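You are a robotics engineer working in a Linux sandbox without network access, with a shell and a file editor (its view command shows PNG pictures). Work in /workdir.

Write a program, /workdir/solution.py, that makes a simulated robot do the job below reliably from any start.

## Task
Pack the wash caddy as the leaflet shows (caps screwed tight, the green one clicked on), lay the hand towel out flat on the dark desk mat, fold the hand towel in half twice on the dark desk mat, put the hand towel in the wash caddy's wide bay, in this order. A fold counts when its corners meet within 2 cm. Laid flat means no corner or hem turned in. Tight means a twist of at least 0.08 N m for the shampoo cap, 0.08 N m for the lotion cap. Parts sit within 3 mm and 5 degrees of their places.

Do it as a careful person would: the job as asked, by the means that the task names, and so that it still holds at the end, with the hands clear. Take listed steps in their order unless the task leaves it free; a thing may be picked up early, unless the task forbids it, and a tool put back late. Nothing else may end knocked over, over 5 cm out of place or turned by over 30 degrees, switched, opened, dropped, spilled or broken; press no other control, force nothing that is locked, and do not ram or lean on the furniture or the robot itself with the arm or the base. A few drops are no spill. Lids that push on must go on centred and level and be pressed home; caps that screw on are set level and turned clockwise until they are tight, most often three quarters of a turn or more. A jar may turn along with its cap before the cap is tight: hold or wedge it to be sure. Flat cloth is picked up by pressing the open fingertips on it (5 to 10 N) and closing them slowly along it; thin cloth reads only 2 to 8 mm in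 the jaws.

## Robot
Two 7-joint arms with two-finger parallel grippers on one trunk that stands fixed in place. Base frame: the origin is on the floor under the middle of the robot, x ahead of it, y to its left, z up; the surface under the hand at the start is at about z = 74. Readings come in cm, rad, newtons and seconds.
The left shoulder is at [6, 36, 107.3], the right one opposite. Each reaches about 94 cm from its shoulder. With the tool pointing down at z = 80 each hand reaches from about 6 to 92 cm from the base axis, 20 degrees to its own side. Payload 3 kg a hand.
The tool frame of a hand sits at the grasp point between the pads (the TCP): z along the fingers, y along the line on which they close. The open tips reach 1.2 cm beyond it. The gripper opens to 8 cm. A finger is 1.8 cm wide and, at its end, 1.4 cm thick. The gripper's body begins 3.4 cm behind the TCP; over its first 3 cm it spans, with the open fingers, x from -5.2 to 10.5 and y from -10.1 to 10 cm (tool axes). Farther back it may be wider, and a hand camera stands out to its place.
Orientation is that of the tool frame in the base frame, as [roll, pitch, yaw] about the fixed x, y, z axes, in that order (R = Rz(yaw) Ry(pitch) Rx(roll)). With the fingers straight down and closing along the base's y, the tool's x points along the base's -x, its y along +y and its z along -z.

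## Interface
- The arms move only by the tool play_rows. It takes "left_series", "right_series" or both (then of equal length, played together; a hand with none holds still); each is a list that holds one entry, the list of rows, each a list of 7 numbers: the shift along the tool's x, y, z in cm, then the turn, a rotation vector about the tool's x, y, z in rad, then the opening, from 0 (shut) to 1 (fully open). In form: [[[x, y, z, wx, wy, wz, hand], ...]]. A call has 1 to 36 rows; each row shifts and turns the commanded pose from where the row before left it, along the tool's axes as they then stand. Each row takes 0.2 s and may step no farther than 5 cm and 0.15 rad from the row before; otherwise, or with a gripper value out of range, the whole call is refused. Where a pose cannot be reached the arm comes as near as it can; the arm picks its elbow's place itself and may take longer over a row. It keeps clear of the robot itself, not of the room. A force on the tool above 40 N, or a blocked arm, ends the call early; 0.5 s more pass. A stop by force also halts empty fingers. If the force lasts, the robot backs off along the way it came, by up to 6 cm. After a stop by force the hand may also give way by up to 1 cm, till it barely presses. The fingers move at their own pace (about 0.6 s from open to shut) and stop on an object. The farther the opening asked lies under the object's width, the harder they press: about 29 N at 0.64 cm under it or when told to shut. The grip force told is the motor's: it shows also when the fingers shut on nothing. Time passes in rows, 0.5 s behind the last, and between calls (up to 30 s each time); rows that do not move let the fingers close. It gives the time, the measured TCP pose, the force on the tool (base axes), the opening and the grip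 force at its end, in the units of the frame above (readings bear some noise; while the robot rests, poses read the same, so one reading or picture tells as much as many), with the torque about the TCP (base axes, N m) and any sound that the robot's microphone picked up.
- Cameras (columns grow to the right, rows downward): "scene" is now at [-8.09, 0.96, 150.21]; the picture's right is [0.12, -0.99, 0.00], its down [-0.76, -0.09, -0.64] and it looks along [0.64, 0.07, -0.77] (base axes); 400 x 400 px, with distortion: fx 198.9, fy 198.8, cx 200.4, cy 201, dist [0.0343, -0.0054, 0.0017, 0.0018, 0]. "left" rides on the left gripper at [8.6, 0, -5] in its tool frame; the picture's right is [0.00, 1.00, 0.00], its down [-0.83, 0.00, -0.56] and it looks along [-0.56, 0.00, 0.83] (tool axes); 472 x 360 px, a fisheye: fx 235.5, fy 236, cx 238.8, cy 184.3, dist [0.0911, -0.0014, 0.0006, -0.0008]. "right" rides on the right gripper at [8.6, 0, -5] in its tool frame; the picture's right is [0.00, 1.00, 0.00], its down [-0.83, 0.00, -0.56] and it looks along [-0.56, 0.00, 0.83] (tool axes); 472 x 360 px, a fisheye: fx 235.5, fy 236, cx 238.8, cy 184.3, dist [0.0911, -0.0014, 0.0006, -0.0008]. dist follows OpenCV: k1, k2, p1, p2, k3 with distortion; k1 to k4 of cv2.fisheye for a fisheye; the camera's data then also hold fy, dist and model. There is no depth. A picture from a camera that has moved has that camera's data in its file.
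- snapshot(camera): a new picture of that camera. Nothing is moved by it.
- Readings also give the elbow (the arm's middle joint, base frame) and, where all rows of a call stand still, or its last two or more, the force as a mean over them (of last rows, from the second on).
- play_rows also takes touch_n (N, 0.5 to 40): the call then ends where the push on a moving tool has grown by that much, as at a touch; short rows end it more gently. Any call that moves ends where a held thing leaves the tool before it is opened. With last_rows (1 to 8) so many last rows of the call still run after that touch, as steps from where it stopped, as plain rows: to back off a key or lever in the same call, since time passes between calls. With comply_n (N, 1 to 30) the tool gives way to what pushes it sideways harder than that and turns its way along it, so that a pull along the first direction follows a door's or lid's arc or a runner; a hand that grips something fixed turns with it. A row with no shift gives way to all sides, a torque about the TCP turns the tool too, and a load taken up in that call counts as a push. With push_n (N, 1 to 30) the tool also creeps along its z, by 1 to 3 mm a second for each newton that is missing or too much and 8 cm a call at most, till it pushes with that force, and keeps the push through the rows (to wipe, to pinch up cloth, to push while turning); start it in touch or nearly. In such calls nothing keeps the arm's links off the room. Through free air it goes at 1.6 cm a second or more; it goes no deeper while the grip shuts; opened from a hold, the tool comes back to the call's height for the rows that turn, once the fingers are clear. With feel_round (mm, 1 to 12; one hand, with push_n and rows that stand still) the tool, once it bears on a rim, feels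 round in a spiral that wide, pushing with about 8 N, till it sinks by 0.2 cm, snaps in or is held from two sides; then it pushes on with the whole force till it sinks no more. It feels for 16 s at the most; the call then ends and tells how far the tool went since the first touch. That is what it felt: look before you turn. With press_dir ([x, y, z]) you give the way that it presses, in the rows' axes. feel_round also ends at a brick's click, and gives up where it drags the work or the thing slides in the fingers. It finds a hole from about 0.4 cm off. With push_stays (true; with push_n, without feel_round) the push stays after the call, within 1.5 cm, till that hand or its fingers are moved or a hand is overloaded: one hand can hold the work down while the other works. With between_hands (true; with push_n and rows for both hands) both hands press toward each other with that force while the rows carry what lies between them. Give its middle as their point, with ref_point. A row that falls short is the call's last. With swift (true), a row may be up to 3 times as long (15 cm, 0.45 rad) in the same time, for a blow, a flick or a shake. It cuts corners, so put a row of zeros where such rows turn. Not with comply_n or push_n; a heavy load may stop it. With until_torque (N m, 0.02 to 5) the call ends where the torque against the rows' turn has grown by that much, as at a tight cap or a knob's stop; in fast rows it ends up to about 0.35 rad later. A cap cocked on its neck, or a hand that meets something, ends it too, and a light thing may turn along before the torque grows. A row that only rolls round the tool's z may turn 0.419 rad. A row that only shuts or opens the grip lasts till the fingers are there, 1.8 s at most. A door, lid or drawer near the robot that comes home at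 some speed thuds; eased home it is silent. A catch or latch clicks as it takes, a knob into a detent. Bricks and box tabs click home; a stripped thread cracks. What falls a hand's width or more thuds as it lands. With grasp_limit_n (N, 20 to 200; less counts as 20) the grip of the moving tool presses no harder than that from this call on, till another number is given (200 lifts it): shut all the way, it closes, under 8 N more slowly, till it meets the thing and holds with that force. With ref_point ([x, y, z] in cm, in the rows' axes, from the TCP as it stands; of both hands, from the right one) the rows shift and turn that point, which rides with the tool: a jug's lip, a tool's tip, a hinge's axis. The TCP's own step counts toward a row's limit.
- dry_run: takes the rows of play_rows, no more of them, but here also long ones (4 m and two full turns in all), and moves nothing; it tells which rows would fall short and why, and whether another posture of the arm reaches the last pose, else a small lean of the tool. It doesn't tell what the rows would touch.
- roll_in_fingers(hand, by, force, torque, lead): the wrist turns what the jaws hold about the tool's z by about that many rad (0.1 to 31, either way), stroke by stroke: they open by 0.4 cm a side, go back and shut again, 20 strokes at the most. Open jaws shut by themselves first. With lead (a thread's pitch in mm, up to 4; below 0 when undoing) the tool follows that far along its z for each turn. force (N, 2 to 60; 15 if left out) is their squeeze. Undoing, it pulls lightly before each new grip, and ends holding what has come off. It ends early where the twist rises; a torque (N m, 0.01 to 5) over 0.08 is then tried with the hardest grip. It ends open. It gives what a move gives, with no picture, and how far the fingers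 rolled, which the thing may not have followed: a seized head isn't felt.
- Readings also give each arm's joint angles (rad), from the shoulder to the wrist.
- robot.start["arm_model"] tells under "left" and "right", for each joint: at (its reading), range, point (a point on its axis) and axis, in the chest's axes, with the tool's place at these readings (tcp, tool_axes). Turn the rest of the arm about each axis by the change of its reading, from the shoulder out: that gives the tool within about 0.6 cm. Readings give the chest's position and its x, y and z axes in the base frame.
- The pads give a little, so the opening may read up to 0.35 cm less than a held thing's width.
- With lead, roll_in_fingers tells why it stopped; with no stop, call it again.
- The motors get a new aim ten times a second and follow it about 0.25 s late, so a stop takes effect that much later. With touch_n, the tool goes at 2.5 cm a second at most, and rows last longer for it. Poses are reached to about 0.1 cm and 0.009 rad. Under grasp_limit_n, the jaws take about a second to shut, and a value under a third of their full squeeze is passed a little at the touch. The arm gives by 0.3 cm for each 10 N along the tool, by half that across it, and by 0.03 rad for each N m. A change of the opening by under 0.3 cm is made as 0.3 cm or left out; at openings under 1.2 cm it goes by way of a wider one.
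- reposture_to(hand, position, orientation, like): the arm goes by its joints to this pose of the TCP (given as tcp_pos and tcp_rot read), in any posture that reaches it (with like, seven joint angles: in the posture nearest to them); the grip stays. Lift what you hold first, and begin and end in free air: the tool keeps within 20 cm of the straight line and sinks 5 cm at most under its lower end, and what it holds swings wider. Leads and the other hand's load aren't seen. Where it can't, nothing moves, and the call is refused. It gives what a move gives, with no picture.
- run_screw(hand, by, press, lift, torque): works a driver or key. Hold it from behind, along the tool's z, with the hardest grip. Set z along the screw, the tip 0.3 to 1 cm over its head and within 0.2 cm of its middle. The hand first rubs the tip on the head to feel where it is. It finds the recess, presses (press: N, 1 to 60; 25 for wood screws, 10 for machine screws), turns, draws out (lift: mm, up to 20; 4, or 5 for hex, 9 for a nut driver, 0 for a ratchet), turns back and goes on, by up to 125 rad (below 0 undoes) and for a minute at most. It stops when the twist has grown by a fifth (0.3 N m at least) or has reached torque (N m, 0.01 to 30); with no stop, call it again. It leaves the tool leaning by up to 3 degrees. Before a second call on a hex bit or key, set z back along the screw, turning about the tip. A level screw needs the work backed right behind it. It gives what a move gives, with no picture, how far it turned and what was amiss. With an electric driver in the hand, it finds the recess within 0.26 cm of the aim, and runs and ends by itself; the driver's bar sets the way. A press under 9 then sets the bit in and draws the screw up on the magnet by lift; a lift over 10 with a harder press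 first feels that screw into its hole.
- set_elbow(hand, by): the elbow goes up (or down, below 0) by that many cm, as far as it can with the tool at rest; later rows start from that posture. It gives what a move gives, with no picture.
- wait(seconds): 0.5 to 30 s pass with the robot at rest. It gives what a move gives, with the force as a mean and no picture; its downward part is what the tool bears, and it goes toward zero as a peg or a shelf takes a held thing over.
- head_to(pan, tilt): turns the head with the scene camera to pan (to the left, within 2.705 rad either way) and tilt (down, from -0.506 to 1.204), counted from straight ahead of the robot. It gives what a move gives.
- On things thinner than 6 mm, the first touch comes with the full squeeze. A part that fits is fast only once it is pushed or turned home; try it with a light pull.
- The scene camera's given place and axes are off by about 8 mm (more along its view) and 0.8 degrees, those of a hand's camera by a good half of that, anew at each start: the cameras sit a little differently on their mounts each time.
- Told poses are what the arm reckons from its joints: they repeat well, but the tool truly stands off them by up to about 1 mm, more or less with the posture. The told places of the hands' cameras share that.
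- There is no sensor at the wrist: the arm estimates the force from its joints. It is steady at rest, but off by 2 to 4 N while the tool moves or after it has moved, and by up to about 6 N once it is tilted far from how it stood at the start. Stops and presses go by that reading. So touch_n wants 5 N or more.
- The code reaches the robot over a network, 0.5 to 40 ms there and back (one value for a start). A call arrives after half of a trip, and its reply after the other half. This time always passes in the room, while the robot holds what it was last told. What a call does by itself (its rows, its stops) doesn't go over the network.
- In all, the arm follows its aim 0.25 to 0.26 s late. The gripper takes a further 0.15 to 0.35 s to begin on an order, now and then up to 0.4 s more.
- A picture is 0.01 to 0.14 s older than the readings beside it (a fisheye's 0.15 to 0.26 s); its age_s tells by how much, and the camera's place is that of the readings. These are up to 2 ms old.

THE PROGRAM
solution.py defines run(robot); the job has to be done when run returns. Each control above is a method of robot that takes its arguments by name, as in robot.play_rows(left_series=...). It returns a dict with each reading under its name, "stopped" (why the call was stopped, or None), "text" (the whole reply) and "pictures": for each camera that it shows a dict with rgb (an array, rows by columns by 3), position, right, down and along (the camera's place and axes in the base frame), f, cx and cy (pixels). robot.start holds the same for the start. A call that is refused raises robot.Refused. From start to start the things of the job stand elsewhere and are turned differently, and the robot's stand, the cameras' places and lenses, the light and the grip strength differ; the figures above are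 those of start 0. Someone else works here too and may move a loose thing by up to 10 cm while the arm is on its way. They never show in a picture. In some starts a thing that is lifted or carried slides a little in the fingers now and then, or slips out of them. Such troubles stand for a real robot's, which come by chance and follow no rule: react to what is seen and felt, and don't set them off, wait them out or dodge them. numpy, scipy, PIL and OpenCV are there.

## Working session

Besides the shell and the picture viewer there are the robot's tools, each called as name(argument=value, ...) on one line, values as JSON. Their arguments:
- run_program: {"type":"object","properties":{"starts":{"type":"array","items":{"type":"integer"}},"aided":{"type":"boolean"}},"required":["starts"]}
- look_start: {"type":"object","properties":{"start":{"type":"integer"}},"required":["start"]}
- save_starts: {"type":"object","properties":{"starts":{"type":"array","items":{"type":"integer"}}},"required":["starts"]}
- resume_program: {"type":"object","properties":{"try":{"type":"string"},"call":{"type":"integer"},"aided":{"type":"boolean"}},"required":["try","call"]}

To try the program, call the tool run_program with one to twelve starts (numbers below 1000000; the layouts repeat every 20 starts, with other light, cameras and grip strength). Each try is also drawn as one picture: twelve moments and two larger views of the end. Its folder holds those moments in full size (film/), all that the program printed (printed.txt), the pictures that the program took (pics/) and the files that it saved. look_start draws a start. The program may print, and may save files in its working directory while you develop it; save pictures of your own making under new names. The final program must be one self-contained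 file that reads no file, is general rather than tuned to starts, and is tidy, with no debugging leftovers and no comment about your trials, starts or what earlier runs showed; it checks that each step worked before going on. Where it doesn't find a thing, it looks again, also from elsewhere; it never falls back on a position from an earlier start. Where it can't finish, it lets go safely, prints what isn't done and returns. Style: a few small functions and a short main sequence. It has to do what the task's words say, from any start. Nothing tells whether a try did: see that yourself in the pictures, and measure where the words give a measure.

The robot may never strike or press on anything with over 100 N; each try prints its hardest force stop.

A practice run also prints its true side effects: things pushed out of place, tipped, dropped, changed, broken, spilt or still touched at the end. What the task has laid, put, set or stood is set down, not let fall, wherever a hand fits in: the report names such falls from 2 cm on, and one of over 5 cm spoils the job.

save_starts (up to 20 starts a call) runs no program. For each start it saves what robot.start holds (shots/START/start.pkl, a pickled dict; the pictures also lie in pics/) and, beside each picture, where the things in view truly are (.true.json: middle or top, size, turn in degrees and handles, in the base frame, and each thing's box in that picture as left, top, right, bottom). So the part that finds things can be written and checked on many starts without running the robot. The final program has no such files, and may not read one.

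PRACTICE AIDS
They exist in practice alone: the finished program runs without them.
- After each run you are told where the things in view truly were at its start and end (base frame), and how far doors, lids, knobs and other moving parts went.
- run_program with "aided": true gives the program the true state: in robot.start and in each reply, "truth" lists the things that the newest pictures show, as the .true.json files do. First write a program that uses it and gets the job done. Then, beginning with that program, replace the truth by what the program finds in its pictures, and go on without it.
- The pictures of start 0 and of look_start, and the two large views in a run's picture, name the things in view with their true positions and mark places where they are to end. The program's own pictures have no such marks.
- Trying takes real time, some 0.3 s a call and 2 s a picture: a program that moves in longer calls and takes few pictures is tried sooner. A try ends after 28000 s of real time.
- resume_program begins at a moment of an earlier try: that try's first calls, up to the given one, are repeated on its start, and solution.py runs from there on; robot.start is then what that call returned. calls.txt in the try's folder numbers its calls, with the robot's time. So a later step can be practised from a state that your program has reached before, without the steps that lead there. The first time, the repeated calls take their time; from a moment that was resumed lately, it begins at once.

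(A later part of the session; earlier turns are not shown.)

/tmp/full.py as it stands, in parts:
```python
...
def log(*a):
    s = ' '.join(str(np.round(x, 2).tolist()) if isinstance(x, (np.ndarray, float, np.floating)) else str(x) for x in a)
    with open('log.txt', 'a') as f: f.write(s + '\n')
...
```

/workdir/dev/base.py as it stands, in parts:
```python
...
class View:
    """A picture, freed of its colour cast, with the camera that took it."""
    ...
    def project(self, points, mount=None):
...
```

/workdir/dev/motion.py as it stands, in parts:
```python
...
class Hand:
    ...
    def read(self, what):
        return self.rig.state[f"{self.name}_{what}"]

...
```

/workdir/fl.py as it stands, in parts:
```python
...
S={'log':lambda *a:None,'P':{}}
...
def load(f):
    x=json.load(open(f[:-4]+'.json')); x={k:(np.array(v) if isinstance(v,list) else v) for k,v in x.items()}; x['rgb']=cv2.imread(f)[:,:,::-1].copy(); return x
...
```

```bash
cd /workdir; for s in 2 4 5 6 7 8 9 10 11; do echo "== $s"; grep -E "^(DROP|NEXT|RAISE|GOAL|HOLLOW|TROUBLE|NO ROOM|GIVE|FALLEN|SLIDE)" runs/046_start$s/log.txt | sed -E 's/np.float64//g' | cut -c1-220; done
```

```text
== 2
DROP ('cap', 'green') 5.91 [0.0, 0.0, 0.0, 0.0, -0.1, 0.12]
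FALLEN ('cap', 'green') [0.39, 0.2, 0.35, 0.39] 0.51 [[68.48, -47.81, 75.28, -0.25, 0.91, -0.65], [68.23, -50.68, 75.48, 0.69, 1.42, 1.22], [70.44, -50.16, 76.9, 1.71, -0.9, 1.79], [70.95, -49.82, 76.9, 2.49, -1.51, 1.36
NEXT ('cap', 'green') [69.68, -48.67, 74.38, -0.04, 0.0, 0.0] [69.8, -48.8, 75.8] 80.0 180 {'size': [2.9, 2.9, 3.6], 'yaw': 80.0, 'tilt': 180, 'foot_top_z': [74.0, 77.6]}
SLIDE 0.05 [0.2, 0.3, 0.3, 0.3, 0.5, 0.5, 0.6, 0.6, 0.6, 0.5, 0.5, 0.5, 0.3, 0.3, 0.2, 0.1, 0.2, 0.2, 0.2, 0.2, 0.2, 0.1, 0.1, 0.2, 0.2, 0.2, 0.2, 0.2, 0.2, 0.2, 0.2, 0.2]
TROUBLE ('cap', 'green') does not sit on its neck
FALLEN ('cap', 'green') [0.42, 0.0, 0.39, 0.42] 0.55 [[68.26, -47.56, 75.57, -0.36, 0.92, -0.71], [68.01, -50.31, 76.34, 0.82, 1.63, 1.37], [70.67, -50.11, 76.72, 1.75, -1.05, 1.58], [70.92, -49.81, 76.8, 2.54, -1.4, 1.2
NEXT ('cap', 'green') [69.68, -48.66, 74.39, -0.01, 0.0, 0.0] [69.8, -48.7, 75.8] 77.0 180 {'size': [2.9, 2.9, 3.6], 'yaw': 77.0, 'tilt': 180, 'foot_top_z': [74.0, 77.6]}
SLIDE 0.15 [0.2, 0.2, 0.2, 0.2, 0.3, 0.4, 0.6, 0.6, 0.6, 0.6, 0.7, 0.6, 0.6, 0.6, 0.6, 0.3, 0.3, 0.3, 0.3, 0.2, 0.2, 0.2, 0.3, 0.3, 0.3, 0.2, 0.2, 0.2, 0.3, 0.3, 0.3, 0.3]
TROUBLE ('cap', 'green') does not sit on its neck
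FALLEN ('cap', 'green') [0.42, 0.19, 0.4, 0.42] 0.55 [[68.2, -47.58, 75.48, -0.29, 0.92, -0.72], [67.81, -50.3, 76.15, 0.8, 1.58, 1.28], [70.54, -50.11, 76.7, 1.79, -1.04, 1.59], [70.85, -49.82, 76.71, 2.5, -1.39, 1.3]]
NEXT ('cap', 'green') [69.56, -48.62, 74.38, -0.07, 0.0, 0.0] [69.7, -48.7, 75.8] 77.0 180 {'size': [2.9, 2.9, 3.6], 'yaw': 77.0, 'tilt': 180, 'foot_top_z': [74.0, 77.6]}
SLIDE 0.12 [0.2, 0.2, 0.2, 0.3, 0.3, 0.4, 0.5, 0.5, 0.5, 0.5, 0.5, 0.5, 0.5, 0.4, 0.3, 0.2, 0.2, 0.2, 0.2, 0.2, 0.2, 0.2, 0.2, 0.2, 0.2, 0.2, 0.2, 0.2, 0.2, 0.2, 0.2, 0.2]
TROUBLE ('cap', 'green') does not sit on its neck
FALLEN ('cap', 'green') [0.41, 0.0, 0.38, 0.42] 0.56 [[68.19, -47.56, 75.48, -0.15, 0.91, -0.7], [67.88, -50.27, 76.36, 0.92, 1.62, 1.37], [70.46, -50.08, 76.86, 1.68, -1.04, 1.71], [70.82, -49.78, 76.76, 2.58, -1.4, 1.3
NEXT ('cap', 'green') [69.55, -48.6, 74.39, 0.01, 0.0, 0.0] [69.7, -48.7, 75.8] 76.0 180 {'size': [2.9, 2.9, 3.6], 'yaw': 76.0, 'tilt': 180, 'foot_top_z': [74.0, 77.6]}
SLIDE 0.1 [0.2, 0.2, 0.3, 0.4, 0.4, 0.4, 0.5, 0.5, 0.5, 0.5, 0.5, 0.3, 0.2, 0.2, 0.2, 0.1, 0.1, 0.2, 0.2, 0.1, 0.1, 0.1, 0.1, 0.1, 0.2, 0.2, 0.2, 0.2, 0.2, 0.2, 0.2, 0.2]
TROUBLE ('cap', 'green') does not sit on its neck
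FALLEN ('cap', 'green') [0.42, 0.19, 0.4, 0.42] 0.57 [[68.31, -47.55, 75.5, -0.05, 0.93, -0.69], [67.96, -50.2, 76.23, 0.88, 1.62, 1.28], [70.66, -50.03, 76.74, 1.72, -1.04, 1.6], [70.9, -49.77, 76.79, 2.52, -1.36, 1.34]
NEXT ('cap', 'green') [69.69, -48.56, 74.39, 0.04, 0.0, 0.0] [69.9, -48.6, 75.8] 76.0 180 {'size': [2.9, 2.9, 3.6], 'yaw': 76.0, 'tilt': 180, 'foot_top_z': [74.0, 77.6]}
== 4
DROP ('cap', 'blue') 6.33 [0.0, 0.0, 0.0, 0.0, 0.23, -0.15]
FALLEN ('cap', 'blue') [0.89, 0.88, 0.44, 0.44] 0.47 [[42.72, -43.17, 76.02, 0.24, 1.55, 0.45], [42.72, -43.18, 76.02, 0.38, 1.55, 0.46], [43.67, -43.88, 75.63, 1.75, 0.02, 1.42], [44.3, -43.65, 76.1, 2.14, -1.24, 1.33]]
HOLLOW 52.810001373291016 50.150001525878906
NEXT ('cap', 'blue') [44.64, -42.62, 75.92, -2.86, -1.46, -0.42] [43.9, -43.0, 75.9] 107.0 90 {'size': [2.9, 2.9, 2.0], 'yaw': 107.0, 'tilt': 90, 'foot_top_z': [73.9, 77.8]}
RAISE [43.55, -42.94, 76.37, 0.28, -0.1, -0.03] [1.1, 1, 0.1]
GOAL [50.4, -13.5, 76.62, 1.57, 0.0, 0.85]
NEXT ('cap', 'blue') [50.29, -12.54, 74.42, -0.04, 0.0, 0.0] [50.3, -12.8, 75.6] 148.0 180 {'size': [2.9, 2.9, 2.0], 'yaw': 148.0, 'tilt': 180, 'foot_top_z': [74.6, 76.6]}
SLIDE -0.05 [0.8, 0.9, 0.9, 0.9, 0.9, 0.9, 0.9, 0.9, 0.8, 0.6, 0.4, 0.4, 0.4, 0.4, 0.4, 0.4, 0.4, 0.4, 0.4, 0.4, 0.4, 0.4, 0.4, 0.4, 0.4, 0.4, 0.4, 0.4, 0.4, 0.4, 0.4, 0.4]
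TROUBLE ('cap', 'blue') does not sit on its neck
NEXT ('cap', 'blue') [50.0, -12.46, 74.42, -0.01, 0.0, 0.0] [50.0, -12.8, 75.6] 147.0 180 {'size': [2.9, 2.9, 2.0], 'yaw': 147.0, 'tilt': 180, 'foot_top_z': [74.6, 76.6]}
SLIDE -0.22 [0.9, 0.9, 0.9, 0.9, 0.8, 0.7, 0.6, 0.5, 0.4, 0.4, 0.4, 0.4, 0.4, 0.4, 0.4, 0.4, 0.4, 0.4, 0.4, 0.4, 0.4, 0.4, 0.3, 0.4, 0.4, 0.4, 0.4, 0.4, 0.4, 0.4, 0.4, 0.4]
TROUBLE ('cap', 'blue') does not sit on its neck
NEXT ('cap', 'blue') [49.95, -12.41, 74.42, -0.14, 0.0, 0.0] [50.0, -12.7, 75.6] 147.0 180 {'size': [2.9, 2.9, 2.0], 'yaw': 147.0, 'tilt': 180, 'foot_top_z': [74.6, 76.6]}
SLIDE -0.1 [0.6, 0.8, 0.8, 0.8, 0.8, 0.8, 0.8, 0.8, 0.7, 0.6, 0.3, 0.3, 0.3, 0.3, 0.4, 0.4, 0.3, 0.3, 0.3, 0.4, 0.4, 0.3, 0.3, 0.3, 0.4, 0.3, 0.3, 0.3, 0.3, 0.4, 0.3, 0.4]
TROUBLE ('cap', 'blue') does not sit on its neck
NEXT ('cap', 'blue') [49.88, -12.4, 74.42, -0.08, 0.0, 0.0] [49.9, -12.7, 75.6] 147.0 180 {'size': [2.9, 2.9, 2.0], 'yaw': 147.0, 'tilt': 180, 'foot_top_z': [74.6, 76.6]}
== 5
DROP ('cap', 'green') 12.76 [0.0, 0.0, 0.0, 0.0, 0.35, 0.27]
NEXT ('cap', 'green') [56.58, -39.33, 74.41, 0.04, 0.0, 0.0] [56.7, -39.4, 76.2] 144.0 0 {'size': [2.9, 2.9, 3.6], 'yaw': 144.0, 'tilt': 0, 'foot_top_z': [74.4, 78.0]}
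SLIDE 0.05 [0.2, 0.3, 0.4, 0.6, 0.6, 0.6, 0.6, 0.6, 0.6, 0.6, 0.6, 0.5, 0.3, 0.3, 0.3, 0.3, 0.3, 0.3, 0.3, 0.3, 0.3, 0.3, 0.2, 0.3, 0.3, 0.3, 0.3, 0.3, 0.2, 0.3, 0.2, 0.3]
NEXT ('cap', 'green') [45.24, -21.86, 83.06, 0.02, 0.0, 0.0] [45.4, -21.8, 84.9] 141.0 0 {'size': [2.9, 2.9, 3.6], 'yaw': 141.0, 'tilt': 0, 'foot_top_z': [83.0, 86.7]}
== 6
DROP ('cap', 'pink') 3.81 [0.0, 0.0, 0.0, 0.0, -0.24, 0.02]
FALLEN ('cap', 'pink') [0.67, 0.62, 0.96, 0.96] 0.62 [[47.98, -54.27, 75.8, -0.03, 1.71, 0.03], [48.18, -54.93, 75.45, 1.14, 0.97, 0.89], [49.23, -55.1, 75.9, 2.03, -0.55, 1.5], [49.25, -55.09, 75.9, 2.78, -0.57, 1.49]]
HOLLOW 101.52999877929688 28.790000915527344
NEXT ('cap', 'pink') [48.53, -53.23, 75.84, -1.62, 0.54, -1.44] [48.9, -54.1, 75.9] -159.0 90 {'size': [2.9, 2.9, 2.0], 'yaw': -159.0, 'tilt': 90, 'foot_top_z': [74.0, 77.7]}
RAISE [48.95, -54.28, 76.27, 2.38, 0.07, -0.07] [1.1, 1, 0.1]
GOAL [45.52, -23.68, 76.45, 0.0, -0.11, -0.0]
FALLEN ('cap', 'pink') [0.97, 0.55, 0.51, 0.98] 0.48 [[45.11, -24.93, 76.09, -0.15, 1.46, -0.49], [45.99, -25.92, 75.43, 0.58, 0.6, 1.12], [46.07, -26.06, 75.58, 1.14, 0.41, 1.31], [47.0, -25.58, 76.13, 2.43, -1.51, 0.52
HOLLOW 40.41999816894531 125.66999816894531
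NEXT ('cap', 'pink') [47.01, -25.57, 76.14, 2.42, -1.52, 0.51] [46.0, -25.2, 76.1] 72.0 90 {'size': [2.9, 2.9, 2.0], 'yaw': 72.0, 'tilt': 90, 'foot_top_z': [74.0, 78.1]}
RAISE [45.85, -25.18, 76.49, -0.32, -0.28, 0.1] [1.1, 1, 0.3]
GOAL [45.48, -23.69, 76.39, 1.57, 0.0, 0.86]
NEXT ('cap', 'pink') [45.57, -23.67, 74.4, 0.09, 0.0, 0.0] [45.6, -23.6, 75.6] 136.0 0 {'size': [2.9, 2.9, 2.0], 'yaw': 136.0, 'tilt': 0, 'foot_top_z': [74.6, 76.6]}
SLIDE -0.2 [0.8, 0.8, 0.8, 0.9, 0.8, 0.7, 0.5, 0.5, 0.4, 0.3, 0.4, 0.4, 0.3, 0.3, 0.3, 0.3, 0.3, 0.4, 0.3, 0.4, 0.4, 0.4, 0.4, 0.4, 0.5, 0.4, 0.4, 0.3, 0.4, 0.4, 0.3, 0.3]
NEXT ('cap', 'pink') [51.65, -37.12, 83.0, -0.03, 0.0, 0.0] [51.7, -37.0, 84.0] 71.0 0 {'size': [2.9, 2.9, 2.0], 'yaw': 71.0, 'tilt': 0, 'foot_top_z': [83.0, 85.0]}
== 7
DROP ('cap', 'blue') 4.76 [0.0, 0.0, 0.0, 0.0, -0.22, -0.11]
FALLEN ('cap', 'green') [0.34, 0.0, 0.38, 0.38] 0.67 [[55.29, -53.61, 75.94, 0.04, 1.1, -0.48], [56.49, -56.56, 75.99, 0.67, 0.97, 2.01], [57.54, -56.22, 76.63, 1.72, -0.54, 1.88], [58.57, -55.72, 76.42, 2.6, -1.4, 1.31]
FALLEN ('cap', 'blue') [0.92, 0.92, 0.5, 0.49] 0.57 [[42.77, -53.07, 76.02, 0.38, 1.47, 0.67], [42.77, -53.08, 76.02, 0.56, 1.46, 0.68], [43.73, -53.63, 75.53, 1.96, -0.16, 1.36], [44.29, -53.39, 75.94, 2.61, -1.18, 1.16
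HOLLOW 53.81999969482422 65.70999908447266
NEXT ('cap', 'blue') [42.77, -53.09, 76.01, 0.45, 1.47, 0.67] [43.7, -52.8, 75.9] -64.0 90 {'size': [2.9, 2.9, 2.0], 'yaw': -64.0, 'tilt': 90, 'foot_top_z': [73.9, 77.8]}
RAISE [43.8, -52.61, 76.36, 0.43, 0.09, 0.04] [1.1, -1, 0.1]
GOAL [50.54, -23.39, 76.45, 0.0, 0.12, 0.0]
FALLEN ('cap', 'blue') [0.93, 0.93, 0.54, 0.93] 0.53 [[49.51, -24.32, 75.89, -0.41, 1.53, 0.03], [49.5, -24.33, 75.88, 0.18, 1.52, 0.06], [50.62, -25.28, 75.6, 1.14, 0.08, 1.51], [51.5, -24.3, 75.99, 2.25, -1.61, -0.01]]
HOLLOW 34.810001373291016 141.50999450683594
NEXT ('cap', 'blue') [49.5, -24.33, 75.91, -0.26, 1.53, 0.03] [50.4, -24.7, 76.1] -88.0 90 {'size': [2.9, 2.9, 2.0], 'yaw': -88.0, 'tilt': 90, 'foot_top_z': [74.2, 77.9]}
RAISE [50.64, -24.31, 76.35, 3.16, 0.1, 0.0] [1.1, 1, 0.1]
GOAL [50.56, -23.37, 76.63, 1.57, 0.0, 0.82]
NEXT ('cap', 'blue') [50.71, -22.06, 74.4, -0.0, 0.0, 0.0] [50.6, -22.3, 75.6] -149.0 0 {'size': [2.9, 2.9, 2.0], 'yaw': -149.0, 'tilt': 0, 'foot_top_z': [74.6, 76.6]}
SLIDE -0.18 [0.8, 0.8, 0.8, 0.8, 0.8, 0.8, 0.5, 0.4, 0.4, 0.4, 0.4, 0.4, 0.4, 0.4, 0.4, 0.3, 0.4, 0.3, 0.3, 0.4, 0.3, 0.4, 0.3, 0.3, 0.3, 0.3, 0.3, 0.3, 0.3, 0.3, 0.3, 0.3]
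NEXT ('cap', 'blue') [48.58, -36.57, 82.88, 0.02, 0.0, 0.0] [48.4, -36.8, 84.0] 146.0 0 {'size': [2.9, 2.9, 2.0], 'yaw': 146.0, 'tilt': 0, 'foot_top_z': [83.0, 85.0]}
== 8
DROP ('cap', 'green') 9.59 [0.0, 0.0, 0.0, 0.0, 0.01, -0.0]
FALLEN ('cap', 'green') [0.29, 0.84, 0.83, 0.32] 0.42 [[53.31, -46.49, 77.36, -0.1, 1.46, 0.38], [54.81, -48.01, 77.23, 1.89, 0.54, 1.93], [54.85, -48.01, 77.13, 1.39, 0.46, 1.88], [56.14, -47.89, 77.09, 2.44, -1.37, 1.5
HOLLOW 59.369998931884766 59.939998626708984
NEXT ('cap', 'green') [54.83, -48.01, 77.23, 1.91, 0.51, 1.94] [55.3, -46.5, 76.4] -32.0 110 {'size': [2.9, 2.9, 3.6], 'yaw': -32.0, 'tilt': 110, 'foot_top_z': [73.8, 78.9]}
NO ROOM
== 9
DROP ('cap', 'pink') 6.41 [0.0, 0.0, 0.0, 0.0, -0.16, -0.41]
FALLEN ('cap', 'pink') [0.58, 0.98, 0.98, 0.6] 0.68 [[54.56, -31.51, 75.37, -0.05, 1.51, -0.06], [55.27, -32.37, 75.92, 0.92, 0.06, 1.61], [55.28, -32.37, 75.92, 1.63, 0.03, 1.61], [56.2, -31.8, 75.91, 2.83, -1.48, 0.71]
HOLLOW 81.02999877929688 30.040000915527344
NEXT ('cap', 'pink') [55.32, -30.37, 75.84, -1.61, -0.03, -1.53] [55.4, -31.2, 75.9] 0.0 90 {'size': [2.9, 2.9, 2.0], 'yaw': 0.0, 'tilt': 90, 'foot_top_z': [74.1, 77.6]}
NO ROOM
== 10
DROP ('cap', 'blue') 8.02 [0.0, 0.0, 0.0, 0.0, 0.19, -0.12]
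FALLEN ('cap', 'blue') [0.61, 0.62, 0.75, 0.69] 0.57 [[40.55, -42.17, 75.88, 0.35, 1.39, 0.49], [40.83, -42.66, 75.93, 1.28, 0.93, 1.18], [41.44, -42.81, 75.7, 1.93, -0.03, 1.24], [41.94, -42.58, 75.5, 2.78, -0.59, 0.86]
NEXT ('cap', 'blue') [41.51, -42.0, 74.44, -0.52, 0.0, 0.0] [41.3, -41.8, 75.9] -143.0 157 {'size': [2.9, 2.9, 2.0], 'yaw': -143.0, 'tilt': 157, 'foot_top_z': [74.2, 77.6]}
TROUBLE the grip missed ('cap', 'blue')
FALLEN ('cap', 'blue') [0.77, 0.56, 0.59, 0.71] 0.53 [[40.96, -41.94, 75.58, 0.29, 0.8, 0.04], [41.06, -42.63, 76.14, 1.16, 1.1, 1.12], [42.02, -42.88, 76.57, 1.79, -0.35, 1.8], [42.14, -42.64, 75.6, 2.62, -0.49, 0.88]]
HOLLOW 34.29999923706055 35.810001373291016
NEXT ('cap', 'blue') [41.29, -41.91, 75.21, 0.44, 0.45, 0.01] [41.5, -41.9, 75.9] -140.0 155 {'size': [2.9, 2.9, 2.0], 'yaw': -140.0, 'tilt': 155, 'foot_top_z': [74.2, 77.7]}
RAISE [41.81, -41.9, 76.6, 3.16, 0.1, 0.0] [1.1, 1, 0.1]
GOAL [55.66, -13.59, 76.35, 1.57, 0.0, 0.25]
NEXT ('cap', 'blue') [56.03, -13.17, 74.42, 0.06, 0.0, 0.0] [55.7, -13.4, 75.6] 127.0 180 {'size': [2.9, 2.9, 2.0], 'yaw': 127.0, 'tilt': 180, 'foot_top_z': [74.6, 76.6]}
SLIDE -0.22 [0.9, 0.9, 0.9, 0.9, 0.8, 0.5, 0.5, 0.5, 0.4, 0.5, 0.5, 0.5, 0.5, 0.4, 0.4, 0.4, 0.4, 0.4, 0.4, 0.4, 0.4, 0.4, 0.4, 0.4, 0.4, 0.4, 0.4, 0.4, 0.4, 0.5, 0.5, 0.5]
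TROUBLE ('cap', 'blue') does not sit on its neck
NEXT ('cap', 'blue') [56.24, -13.23, 74.41, 0.06, 0.0, 0.0] [55.9, -13.6, 75.6] 127.0 180 {'size': [2.9, 2.9, 2.0], 'yaw': 127.0, 'tilt': 180, 'foot_top_z': [74.6, 76.6]}
SLIDE -0.22 [1.0, 1.0, 1.0, 1.0, 0.5, 0.5, 0.5, 0.5, 0.5, 0.5, 0.5, 0.5, 0.5, 0.5, 0.5, 0.5, 0.4, 0.5, 0.5, 0.4, 0.4, 0.4, 0.4, 0.4, 0.4, 0.4, 0.5, 0.5, 0.5, 0.5, 0.5, 0.5]
TROUBLE ('cap', 'blue') does not sit on its neck
NEXT ('cap', 'blue') [56.37, -13.23, 74.41, 0.09, 0.0, 0.0] [56.1, -13.6, 75.6] 128.0 180 {'size': [2.9, 2.9, 2.0], 'yaw': 128.0, 'tilt': 180, 'foot_top_z': [74.6, 76.6]}
== 11
DROP ('cap', 'green') 4.29 [0.0, 0.0, 0.0, 0.0, -0.29, 0.23]
FALLEN ('cap', 'green') [0.61, 0.33, 0.0, 0.6] 0.3 [[66.76, -48.79, 75.77, -0.6, 1.47, -0.73], [67.34, -50.61, 74.5, 0.74, 0.73, 0.62], [68.75, -52.67, 75.52, 1.62, -0.36, 2.41], [69.98, -50.4, 75.5, 2.78, -1.34, 0.67]]
FALLEN ('cap', 'green') [0.66, 0.31, 0.0, 0.66] 0.37 [[66.78, -48.8, 75.75, -0.58, 1.48, -0.73], [67.3, -50.64, 74.57, 0.9, 0.78, 0.64], [68.27, -52.04, 75.83, 1.53, -0.09, 2.26], [69.99, -50.4, 75.47, 2.83, -1.33, 0.67]
NEXT ('cap', 'green') [67.75, -49.27, 74.4, 0.0, 0.0, 0.0] [68.5, -49.5, 75.5] 64.0 90 {'size': [2.9, 2.9, 3.6], 'yaw': 64.0, 'tilt': 90, 'foot_top_z': [73.9, 77.0]}
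SLIDE -0.08 [0.3, 0.3, 0.4, 0.4, 0.4, 0.4, 0.4, 0.4, 0.3, 0.3, 0.2, 0.2, 0.2, 0.2, 0.2, 0.2, 0.2, 0.2, 0.2, 0.2, 0.2, 0.2, 0.2, 0.2, 0.2, 0.1, 0.1, 0.1, 0.1, 0.2, 0.1, 0.1]
TROUBLE ('cap', 'green') does not sit on its neck
FALLEN ('cap', 'green') [0.91, 0.89, 0.0, 0.91] 0.31 [[67.36, -48.2, 75.73, -0.11, 1.65, -0.02], [67.31, -48.39, 75.31, 0.3, 1.45, 0.12], [68.5, -50.33, 76.77, 1.61, 0.21, 2.33], [70.94, -48.26, 75.44, 3.14, -1.48, 0.03]
HOLLOW 50.11000061035156 106.52999877929688
NEXT ('cap', 'green') [67.36, -48.2, 75.73, -0.31, 1.65, -0.02] [69.2, -48.2, 75.5] 90.0 90 {'size': [2.9, 2.9, 3.6], 'yaw': 90.0, 'tilt': 90, 'foot_top_z': [73.4, 77.5]}
RAISE [70.09, -48.24, 75.92, 3.13, 0.1, -0.0] [2.7, 1, 0.1]
GOAL [50.33, -13.65, 77.8, 1.57, 0.0, 1.14]
NEXT ('cap', 'green') [50.56, -12.64, 74.43, -0.03, 0.0, 0.0] [50.5, -12.9, 76.4] -44.0 180 {'size': [2.9, 2.9, 3.6], 'yaw': -44.0, 'tilt': 180, 'foot_top_z': [74.6, 78.2]}
SLIDE -0.18 [0.7, 0.7, 0.7, 0.7, 0.7, 0.7, 0.6, 0.6, 0.4, 0.4, 0.4, 0.3, 0.3, 0.3, 0.4, 0.4, 0.4, 0.4, 0.4, 0.4, 0.4, 0.4, 0.4, 0.4, 0.4, 0.4, 0.4, 0.4, 0.4, 0.4, 0.4, 0.4]
TROUBLE ('cap', 'green') does not sit on its neck
NEXT ('cap', 'green') [50.37, -12.52, 74.45, -0.32, 0.0, 0.0] [50.4, -12.8, 76.4] -43.0 180 {'size': [2.9, 2.9, 3.6], 'yaw': -43.0, 'tilt': 180, 'foot_top_z': [74.6, 78.2]}
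SLIDE -0.15 [0.7, 0.7, 0.8, 0.8, 0.7, 0.7, 0.7, 0.8, 0.7, 0.6, 0.5, 0.4, 0.4, 0.4, 0.5, 0.5, 0.5, 0.4, 0.4, 0.4, 0.5, 0.5, 0.4, 0.4, 0.4, 0.4, 0.4, 0.5, 0.5, 0.5, 0.4, 0.5]
TROUBLE ('cap', 'green') does not sit on its neck
NEXT ('cap', 'green') [50.23, -12.58, 74.43, -0.19, 0.0, 0.0] [50.2, -12.8, 76.4] -42.0 180 {'size': [2.9, 2.9, 3.6], 'yaw': -42.0, 'tilt': 180, 'foot_top_z': [74.6, 78.2]}
```

```bash
cd /workdir; cat f7.py; cat fl.py; ls runs/046_start4/pics | sed -n 1,200p | grep png | tr '\n' ' '; grep -nE "snap|^(NEXT|RESUME|DROP|AIM)" runs/046_start4/log.txt | cut -c1-60 | tr '\n' ';'; grep -h "trying again" runs/0{14,15,28,29,38,39}_start*/printed.txt | sort | uniq -c
```

```text
from fl import *
import sys,time,pickle
from multiprocessing import Pool
globals().update({k:v for k,v in S.items() if not k.startswith('__')})
NAMES={('bottle','pink'):'shampoo bottle',('bottle','green'):'mist bottle',('bottle','blue'):'lotion bottle',('cap','pink'):'shampoo cap',('cap','green'):'mist cap',('cap','blue'):'lotion cap'}
class R: pass
S['log']=lambda *a: print(*a) if a[0]=='HOLLOW' else 0
def one(a):
    st,k=a
    ps,mount,T=nines('040',st)[k]
    r=R(); r.start=pickle.load(open(f'shots/{st}/start.pkl','rb')); hand=Rig(r).right; hand.mount[:]=mount
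    it=iter(ps); n=[0]
    def look(*a,**k): n[0]+=1; return View(load(next(it)),hand.mount)
    hand.look=look; mid=load(ps[1])['position'][:2]+[10,8]
    try: kit=survey(hand,{'caddy':pose(mid,0)})
    except Trouble as t: return f'{st} {k} {t}'
    o=f'{st} {k} n{n[0]} '
    for t in PACKING_ORDER:
        c=placed([0,0,(BOTTLE_HEIGHT if t[0]=='bottle' else CAP_HEIGHT)[t[1]]/2],kit[t]); e=norm(c-T[NAMES[t]]['centre'])
        o+=f"{t[0][0]}{t[1][0]}:{T[NAMES[t]].get('tilt',0):.0f}/{np.degrees(norm(kit[t][4:])):.0f} e{e:.1f}  "
    o+=str(next_part(hand,kit,set()))
    for t in PACKING_ORDER:
        if has_fallen(kit[t]):
            g=fallen_grip(hand,kit,t); hand.rig.state['right_finger_gap']=2.8; o+=f"\n     {t} h{np.degrees(heading(kit[t][4:])):.0f} {g and (g[0].round(2).tolist(),*g[1:],raised_pose(hand,kit,t,*g[1:]).round(2).tolist())}"
    return o
with Pool(2) as p:
    for o in p.map(one,[(st,k) for st in (0,1,2,4,6,8,9,10,13,17,18,19) for k in range(len(nines('040',st)))]): print(o)
# fallen data: nine(run,st,k) -> views, truth
import glob,ast,json,numpy as np,cv2,re
S={'log':lambda *a:None,'P':{}}
for m in 'base kitsee kitdo'.split(): exec(compile(open(f'/workdir/dev/{m}.py').read(),m,'exec'),S)
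def load(f):
    x=json.load(open(f[:-4]+'.json')); x={k:(np.array(v) if isinstance(v,list) else v) for k,v in x.items()}; x['rgb']=cv2.imread(f)[:,:,::-1].copy(); return x
def nines(run,st):
    d=f'/workdir/runs/{run}_start{st}'; L=open(d+'/log.txt').read().split('\n'); pics=[f for f in sorted(glob.glob(d+'/pics/*.png')) if '/000_' not in f]; k=-1; out=[]
    for l in L:
        if ' snap ' in l: k+=1
        if l.startswith('NINE'):
            i=l.index(']'); mount=np.array(ast.literal_eval(l[5:i+1])); T=ast.literal_eval(l[i+2:])
            out.append((pics[k-8:k+1],mount,T))
    return out
if __name__=='__main__':
    from mont import mont
    fs=[];lb=[]
    for st in (0,2,6,8,9,17,18,19,10,13):
        n=nines('040',st)
        if st not in (10,13): fs.append(n[0][0][0]); lb.append(f'{st}a')
        if st in (8,10,13,2): fs.append(n[1][0][0]); lb.append(f'{st}b')
    mont(fs,3,'v/a.png',1.0,lb)
    print(nines('040',0)[0][2]['shampoo bottle'])
000_left.png 000_right.png 000_scene.png 001_scene.png 003_right.png 006_right.png 008_right.png 011_right.png 013_right.png 016_right.png 019_right.png 026_right.png 032_right.png 040_right.png 046_right.png 053_right.png 060_right.png 072_scene.png 074_right.png 077_right.png 079_right.png 082_right.png 084_right.png 087_right.png 091_right.png 105_right.png 107_right.png 110_right.png 112_right.png 115_right.png 122_right.png 124_right.png 130_right.png 136_right.png 146_right.png 149_right.png 151_right.png 153_right.png 156_right.png 162_right.png 164_right.png 170_right.png 176_right.png 186_right.png 188_right.png 191_right.png 193_right.png 195_right.png 202_right.png 204_right.png 210_right.png 216_right.png 226_right.png 228_right.png 230_right.png 232_right.png 1:  #1 snap scene;3:  #3 snap right;5:  #5 snap right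;7:  #7 snap right;9:  #9 snap right;11:  #11 snap right;13:  #13 snap right;16:  #15 snap right;17:AIM [('bottle', 'pink')] 1.0 [[-0.01, -0.0]];24:  #21 snap right;30:  #26 snap right;31:AIM [('bottle', 'green')] 1.0 [[0.04, 0.03]];38:  #32 snap right;44:  #37 snap right;45:AIM [('bottle', 'blue')] 1.0 [[0.06, 0.07]];52:  #43 snap right;58:  #48 snap right;59:AIM [('cap', 'blue')] 0.97 [[-0.02, -0.07]];66:DROP ('cap', 'blue') 6.33 [0.0, 0.0, 0.0, 0.0, 0.23, -0.1;70:RESUME 57;71:  #58 snap scene;73:  #60 snap right;75:  #62 snap right;77:  #64 snap right;79:  #66 snap right;81:  #68 snap right;83:  #70 snap right;88:NEXT ('cap', 'blue') [44.64, -42.62, 75.92, -2.86, -1.46,;92:  #73 snap right;93:AIM [('cap', 'blue')] 0.97 [[0.03, 0.05]];105:  #84 snap right;107:  #86 snap right;109:  #88 snap right;111:  #90 snap right;114:NEXT ('cap', 'blue') [50.29, -12.54, 74.42, -0.04, 0.0, ;116:  #92 snap right;117:AIM [('cap', 'blue')] 1.0 [[0.01, -0.06]];123:  #98 snap right;124:AIM ['caddy', ('bottle', 'blue')] 0.98 [[0.04, -0.02], [;127:  #100 snap right;133:  #105 snap right;139:  #110 snap right;150:  #119 snap right;152:  #121 snap right;154:  #123 snap right;156:  #125 snap right;159:NEXT ('cap', 'blue') [50.0, -12.46, 74.42, -0.01, 0.0, 0;161:  #127 snap right;162:AIM [('cap', 'blue')] 1.0 [[0.01, -0.06]];168:  #133 snap right;169:AIM ['caddy', ('bottle', 'blue')] 0.96 [[0.02, -0.03], [;172:  #135 snap right;178:  #140 snap right;184:  #145 snap right;195:  #154 snap right;197:  #156 snap right;199:  #158 snap right;201:  #160 snap right;204:NEXT ('cap', 'blue') [49.95, -12.41, 74.42, -0.14, 0.0, ;206:  #162 snap right;207:AIM [('cap', 'blue')] 0.97 [[0.03, -0.09]];213:  #168 snap right;214:AIM ['caddy', ('bottle', 'blue')] 0.95 [[0.0, -0.03], [-;217:  #170 snap right;223: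  #175 snap right;229:  #180 snap right;240:  #189 snap right;242:  #191 snap right;244:  #193 snap right;246:  #195 snap right;249:NEXT ('cap', 'blue') [49.88, -12.4, 74.42, -0.08, 0.0, 0;      2 trying again: ('bottle', 'blue') does not go into its socket
      1 trying again: ('cap', 'blue') has moved
      3 trying again: ('cap', 'pink') has moved
      6 trying again: stopped in row 3 (left hand): the held thing left the tool; the commanded pose is now the measured one
      1 trying again: stopped in row 4 (right hand): the held thing left the tool; the commanded pose is now the measured one
      1 trying again: stopped in row 5 (right hand): the held thing left the tool; the commanded pose is now the measured one
      1 trying again: stopped in row 7 (right hand): the held thing left the tool; the commanded pose is now the measured one
      1 trying again: the grip missed ('cap', 'pink')
     14 trying again: the pinch got too little or too much cloth
      3 trying again: the pinch missed the lowest layer
```

```bash
cd /workdir; cat > f12.py <<'E'
# crops of the dropped cap in each survey after the drop (run 046)
from fl import *
import sys
globals().update({k:v for k,v in S.items() if not k.startswith('__')})
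def surveys(run,st):
    d=f'/workdir/runs/{run}_start{st}'; L=open(d+'/log.txt').read().split('\n'); pics=[f for f in sorted(glob.glob(d+'/pics/*.png')) if '/000_' not in f]; k=-1; out=[]; cur=[]; mount=None
    for l in L:
        if ' snap ' in l:
            k+=1
            cur.append(pics[k]) if 'right' in l else cur.clear()
        if l.startswith('AIM') or l.startswith('SLIDE') or l.startswith('SPY'): cur=[]
        if l.startswith('KIT'): mount=np.array(ast.literal_eval(l[l.rindex('['):]))
        if l.startswith('NEXT'):
            m=re.match(r"NEXT (\(.*?\)) (\[.*?\]) (\[.*?\]) (\S+) (\S+)",l)
            out.append(dict(pics=cur,mount=mount,thing=ast.literal_eval(m[1]),place=np.array(ast.literal_eval(m[2])),centre=np.array(ast.literal_eval(m[3])),yaw=float(m[4]),tilt=float(m[5]),hover=pics[k+1] if k+1<len(pics) else None)); cur=[]
    return out
if __name__=='__main__':
    rows=[]
    for st,ks in ((2,[0]),(4,[0,1]),(5,[0]),(6,[0,1,2]),(7,[0]),(8,[0]),(9,[0]),(10,[0,2]),(11,[0,1,2])):
        ss=surveys('046',st)
        for k in ks:
            s=ss[k]; row=[]
            for f in (s['pics'][:6]+[None]*6)[:6]+[s['hover']]:
                im=np.zeros((100,100,3),np.uint8)
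                if f:
                    v=View(load(f),s['mount']); u,w=v.project(s['centre']); 
                    im=cv2.resize(cv2.getRectSubPix(cv2.imread(f),(70,70),(float(u),float(w))),(100,100),interpolation=cv2.INTER_CUBIC)
                row.append(im)
            row=np.hstack(row); cv2.putText(row,f"{st}.{k} t{s['tilt']:.0f}",(2,12),0,.45,(0,255,255),1); rows.append(row)
    rows+= [rows[0]*0]
    cv2.imwrite('v/a.png',np.hstack([np.vstack(rows[:8]),np.vstack(rows[8:16])]))
E
python3 f12.py
```

```text
Traceback (most recent call last):
  File "/workdir/f12.py", line 20, in <module>
    ss=surveys('046',st)
  File "/workdir/f12.py", line 10, in surveys
    cur.append(pics[k]) if 'right' in l else cur.clear()
               ~~~~^^^
IndexError: list index out of range
```

View /workdir/v/a.png

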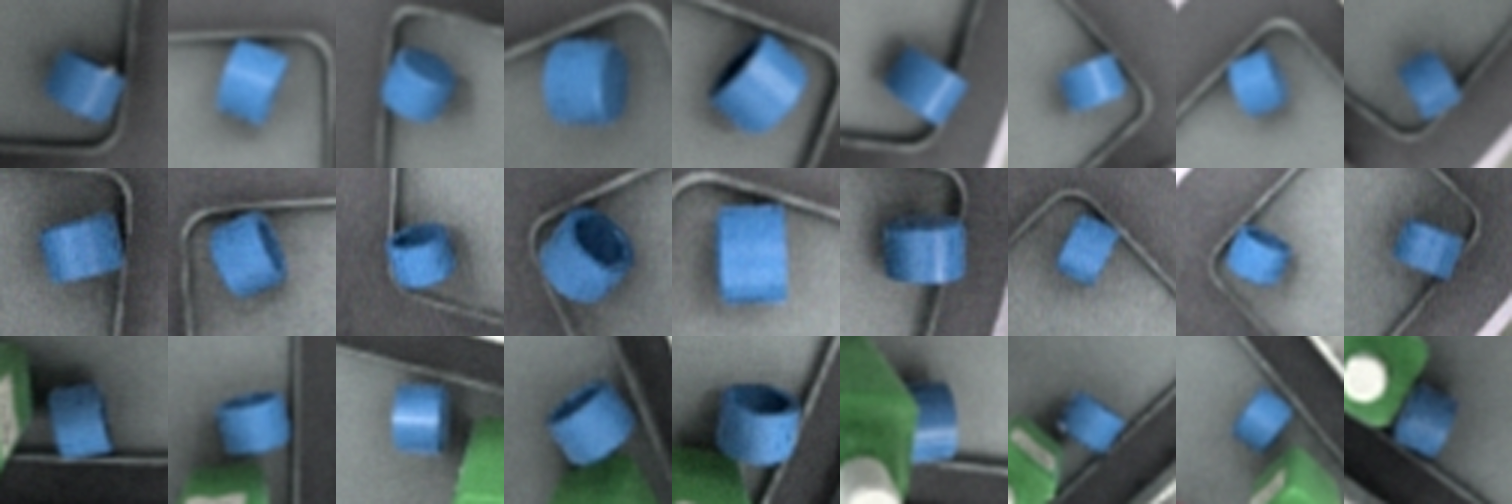

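```bash
cd /workdir; sed -i 's/^def surveys(run,st):/def surveys(run,st):/; s/; k=-1; out=\[\]; cur=\[\]; mount=None/+[None]*200; k=-1; out=[]; cur=[]; mount=None/' f12.py; python3 f12.py; ls runs/046_start2/pics/*.png | wc -l; grep -c " snap " runs/046_start2/log.txt
```

```text
68
65
```

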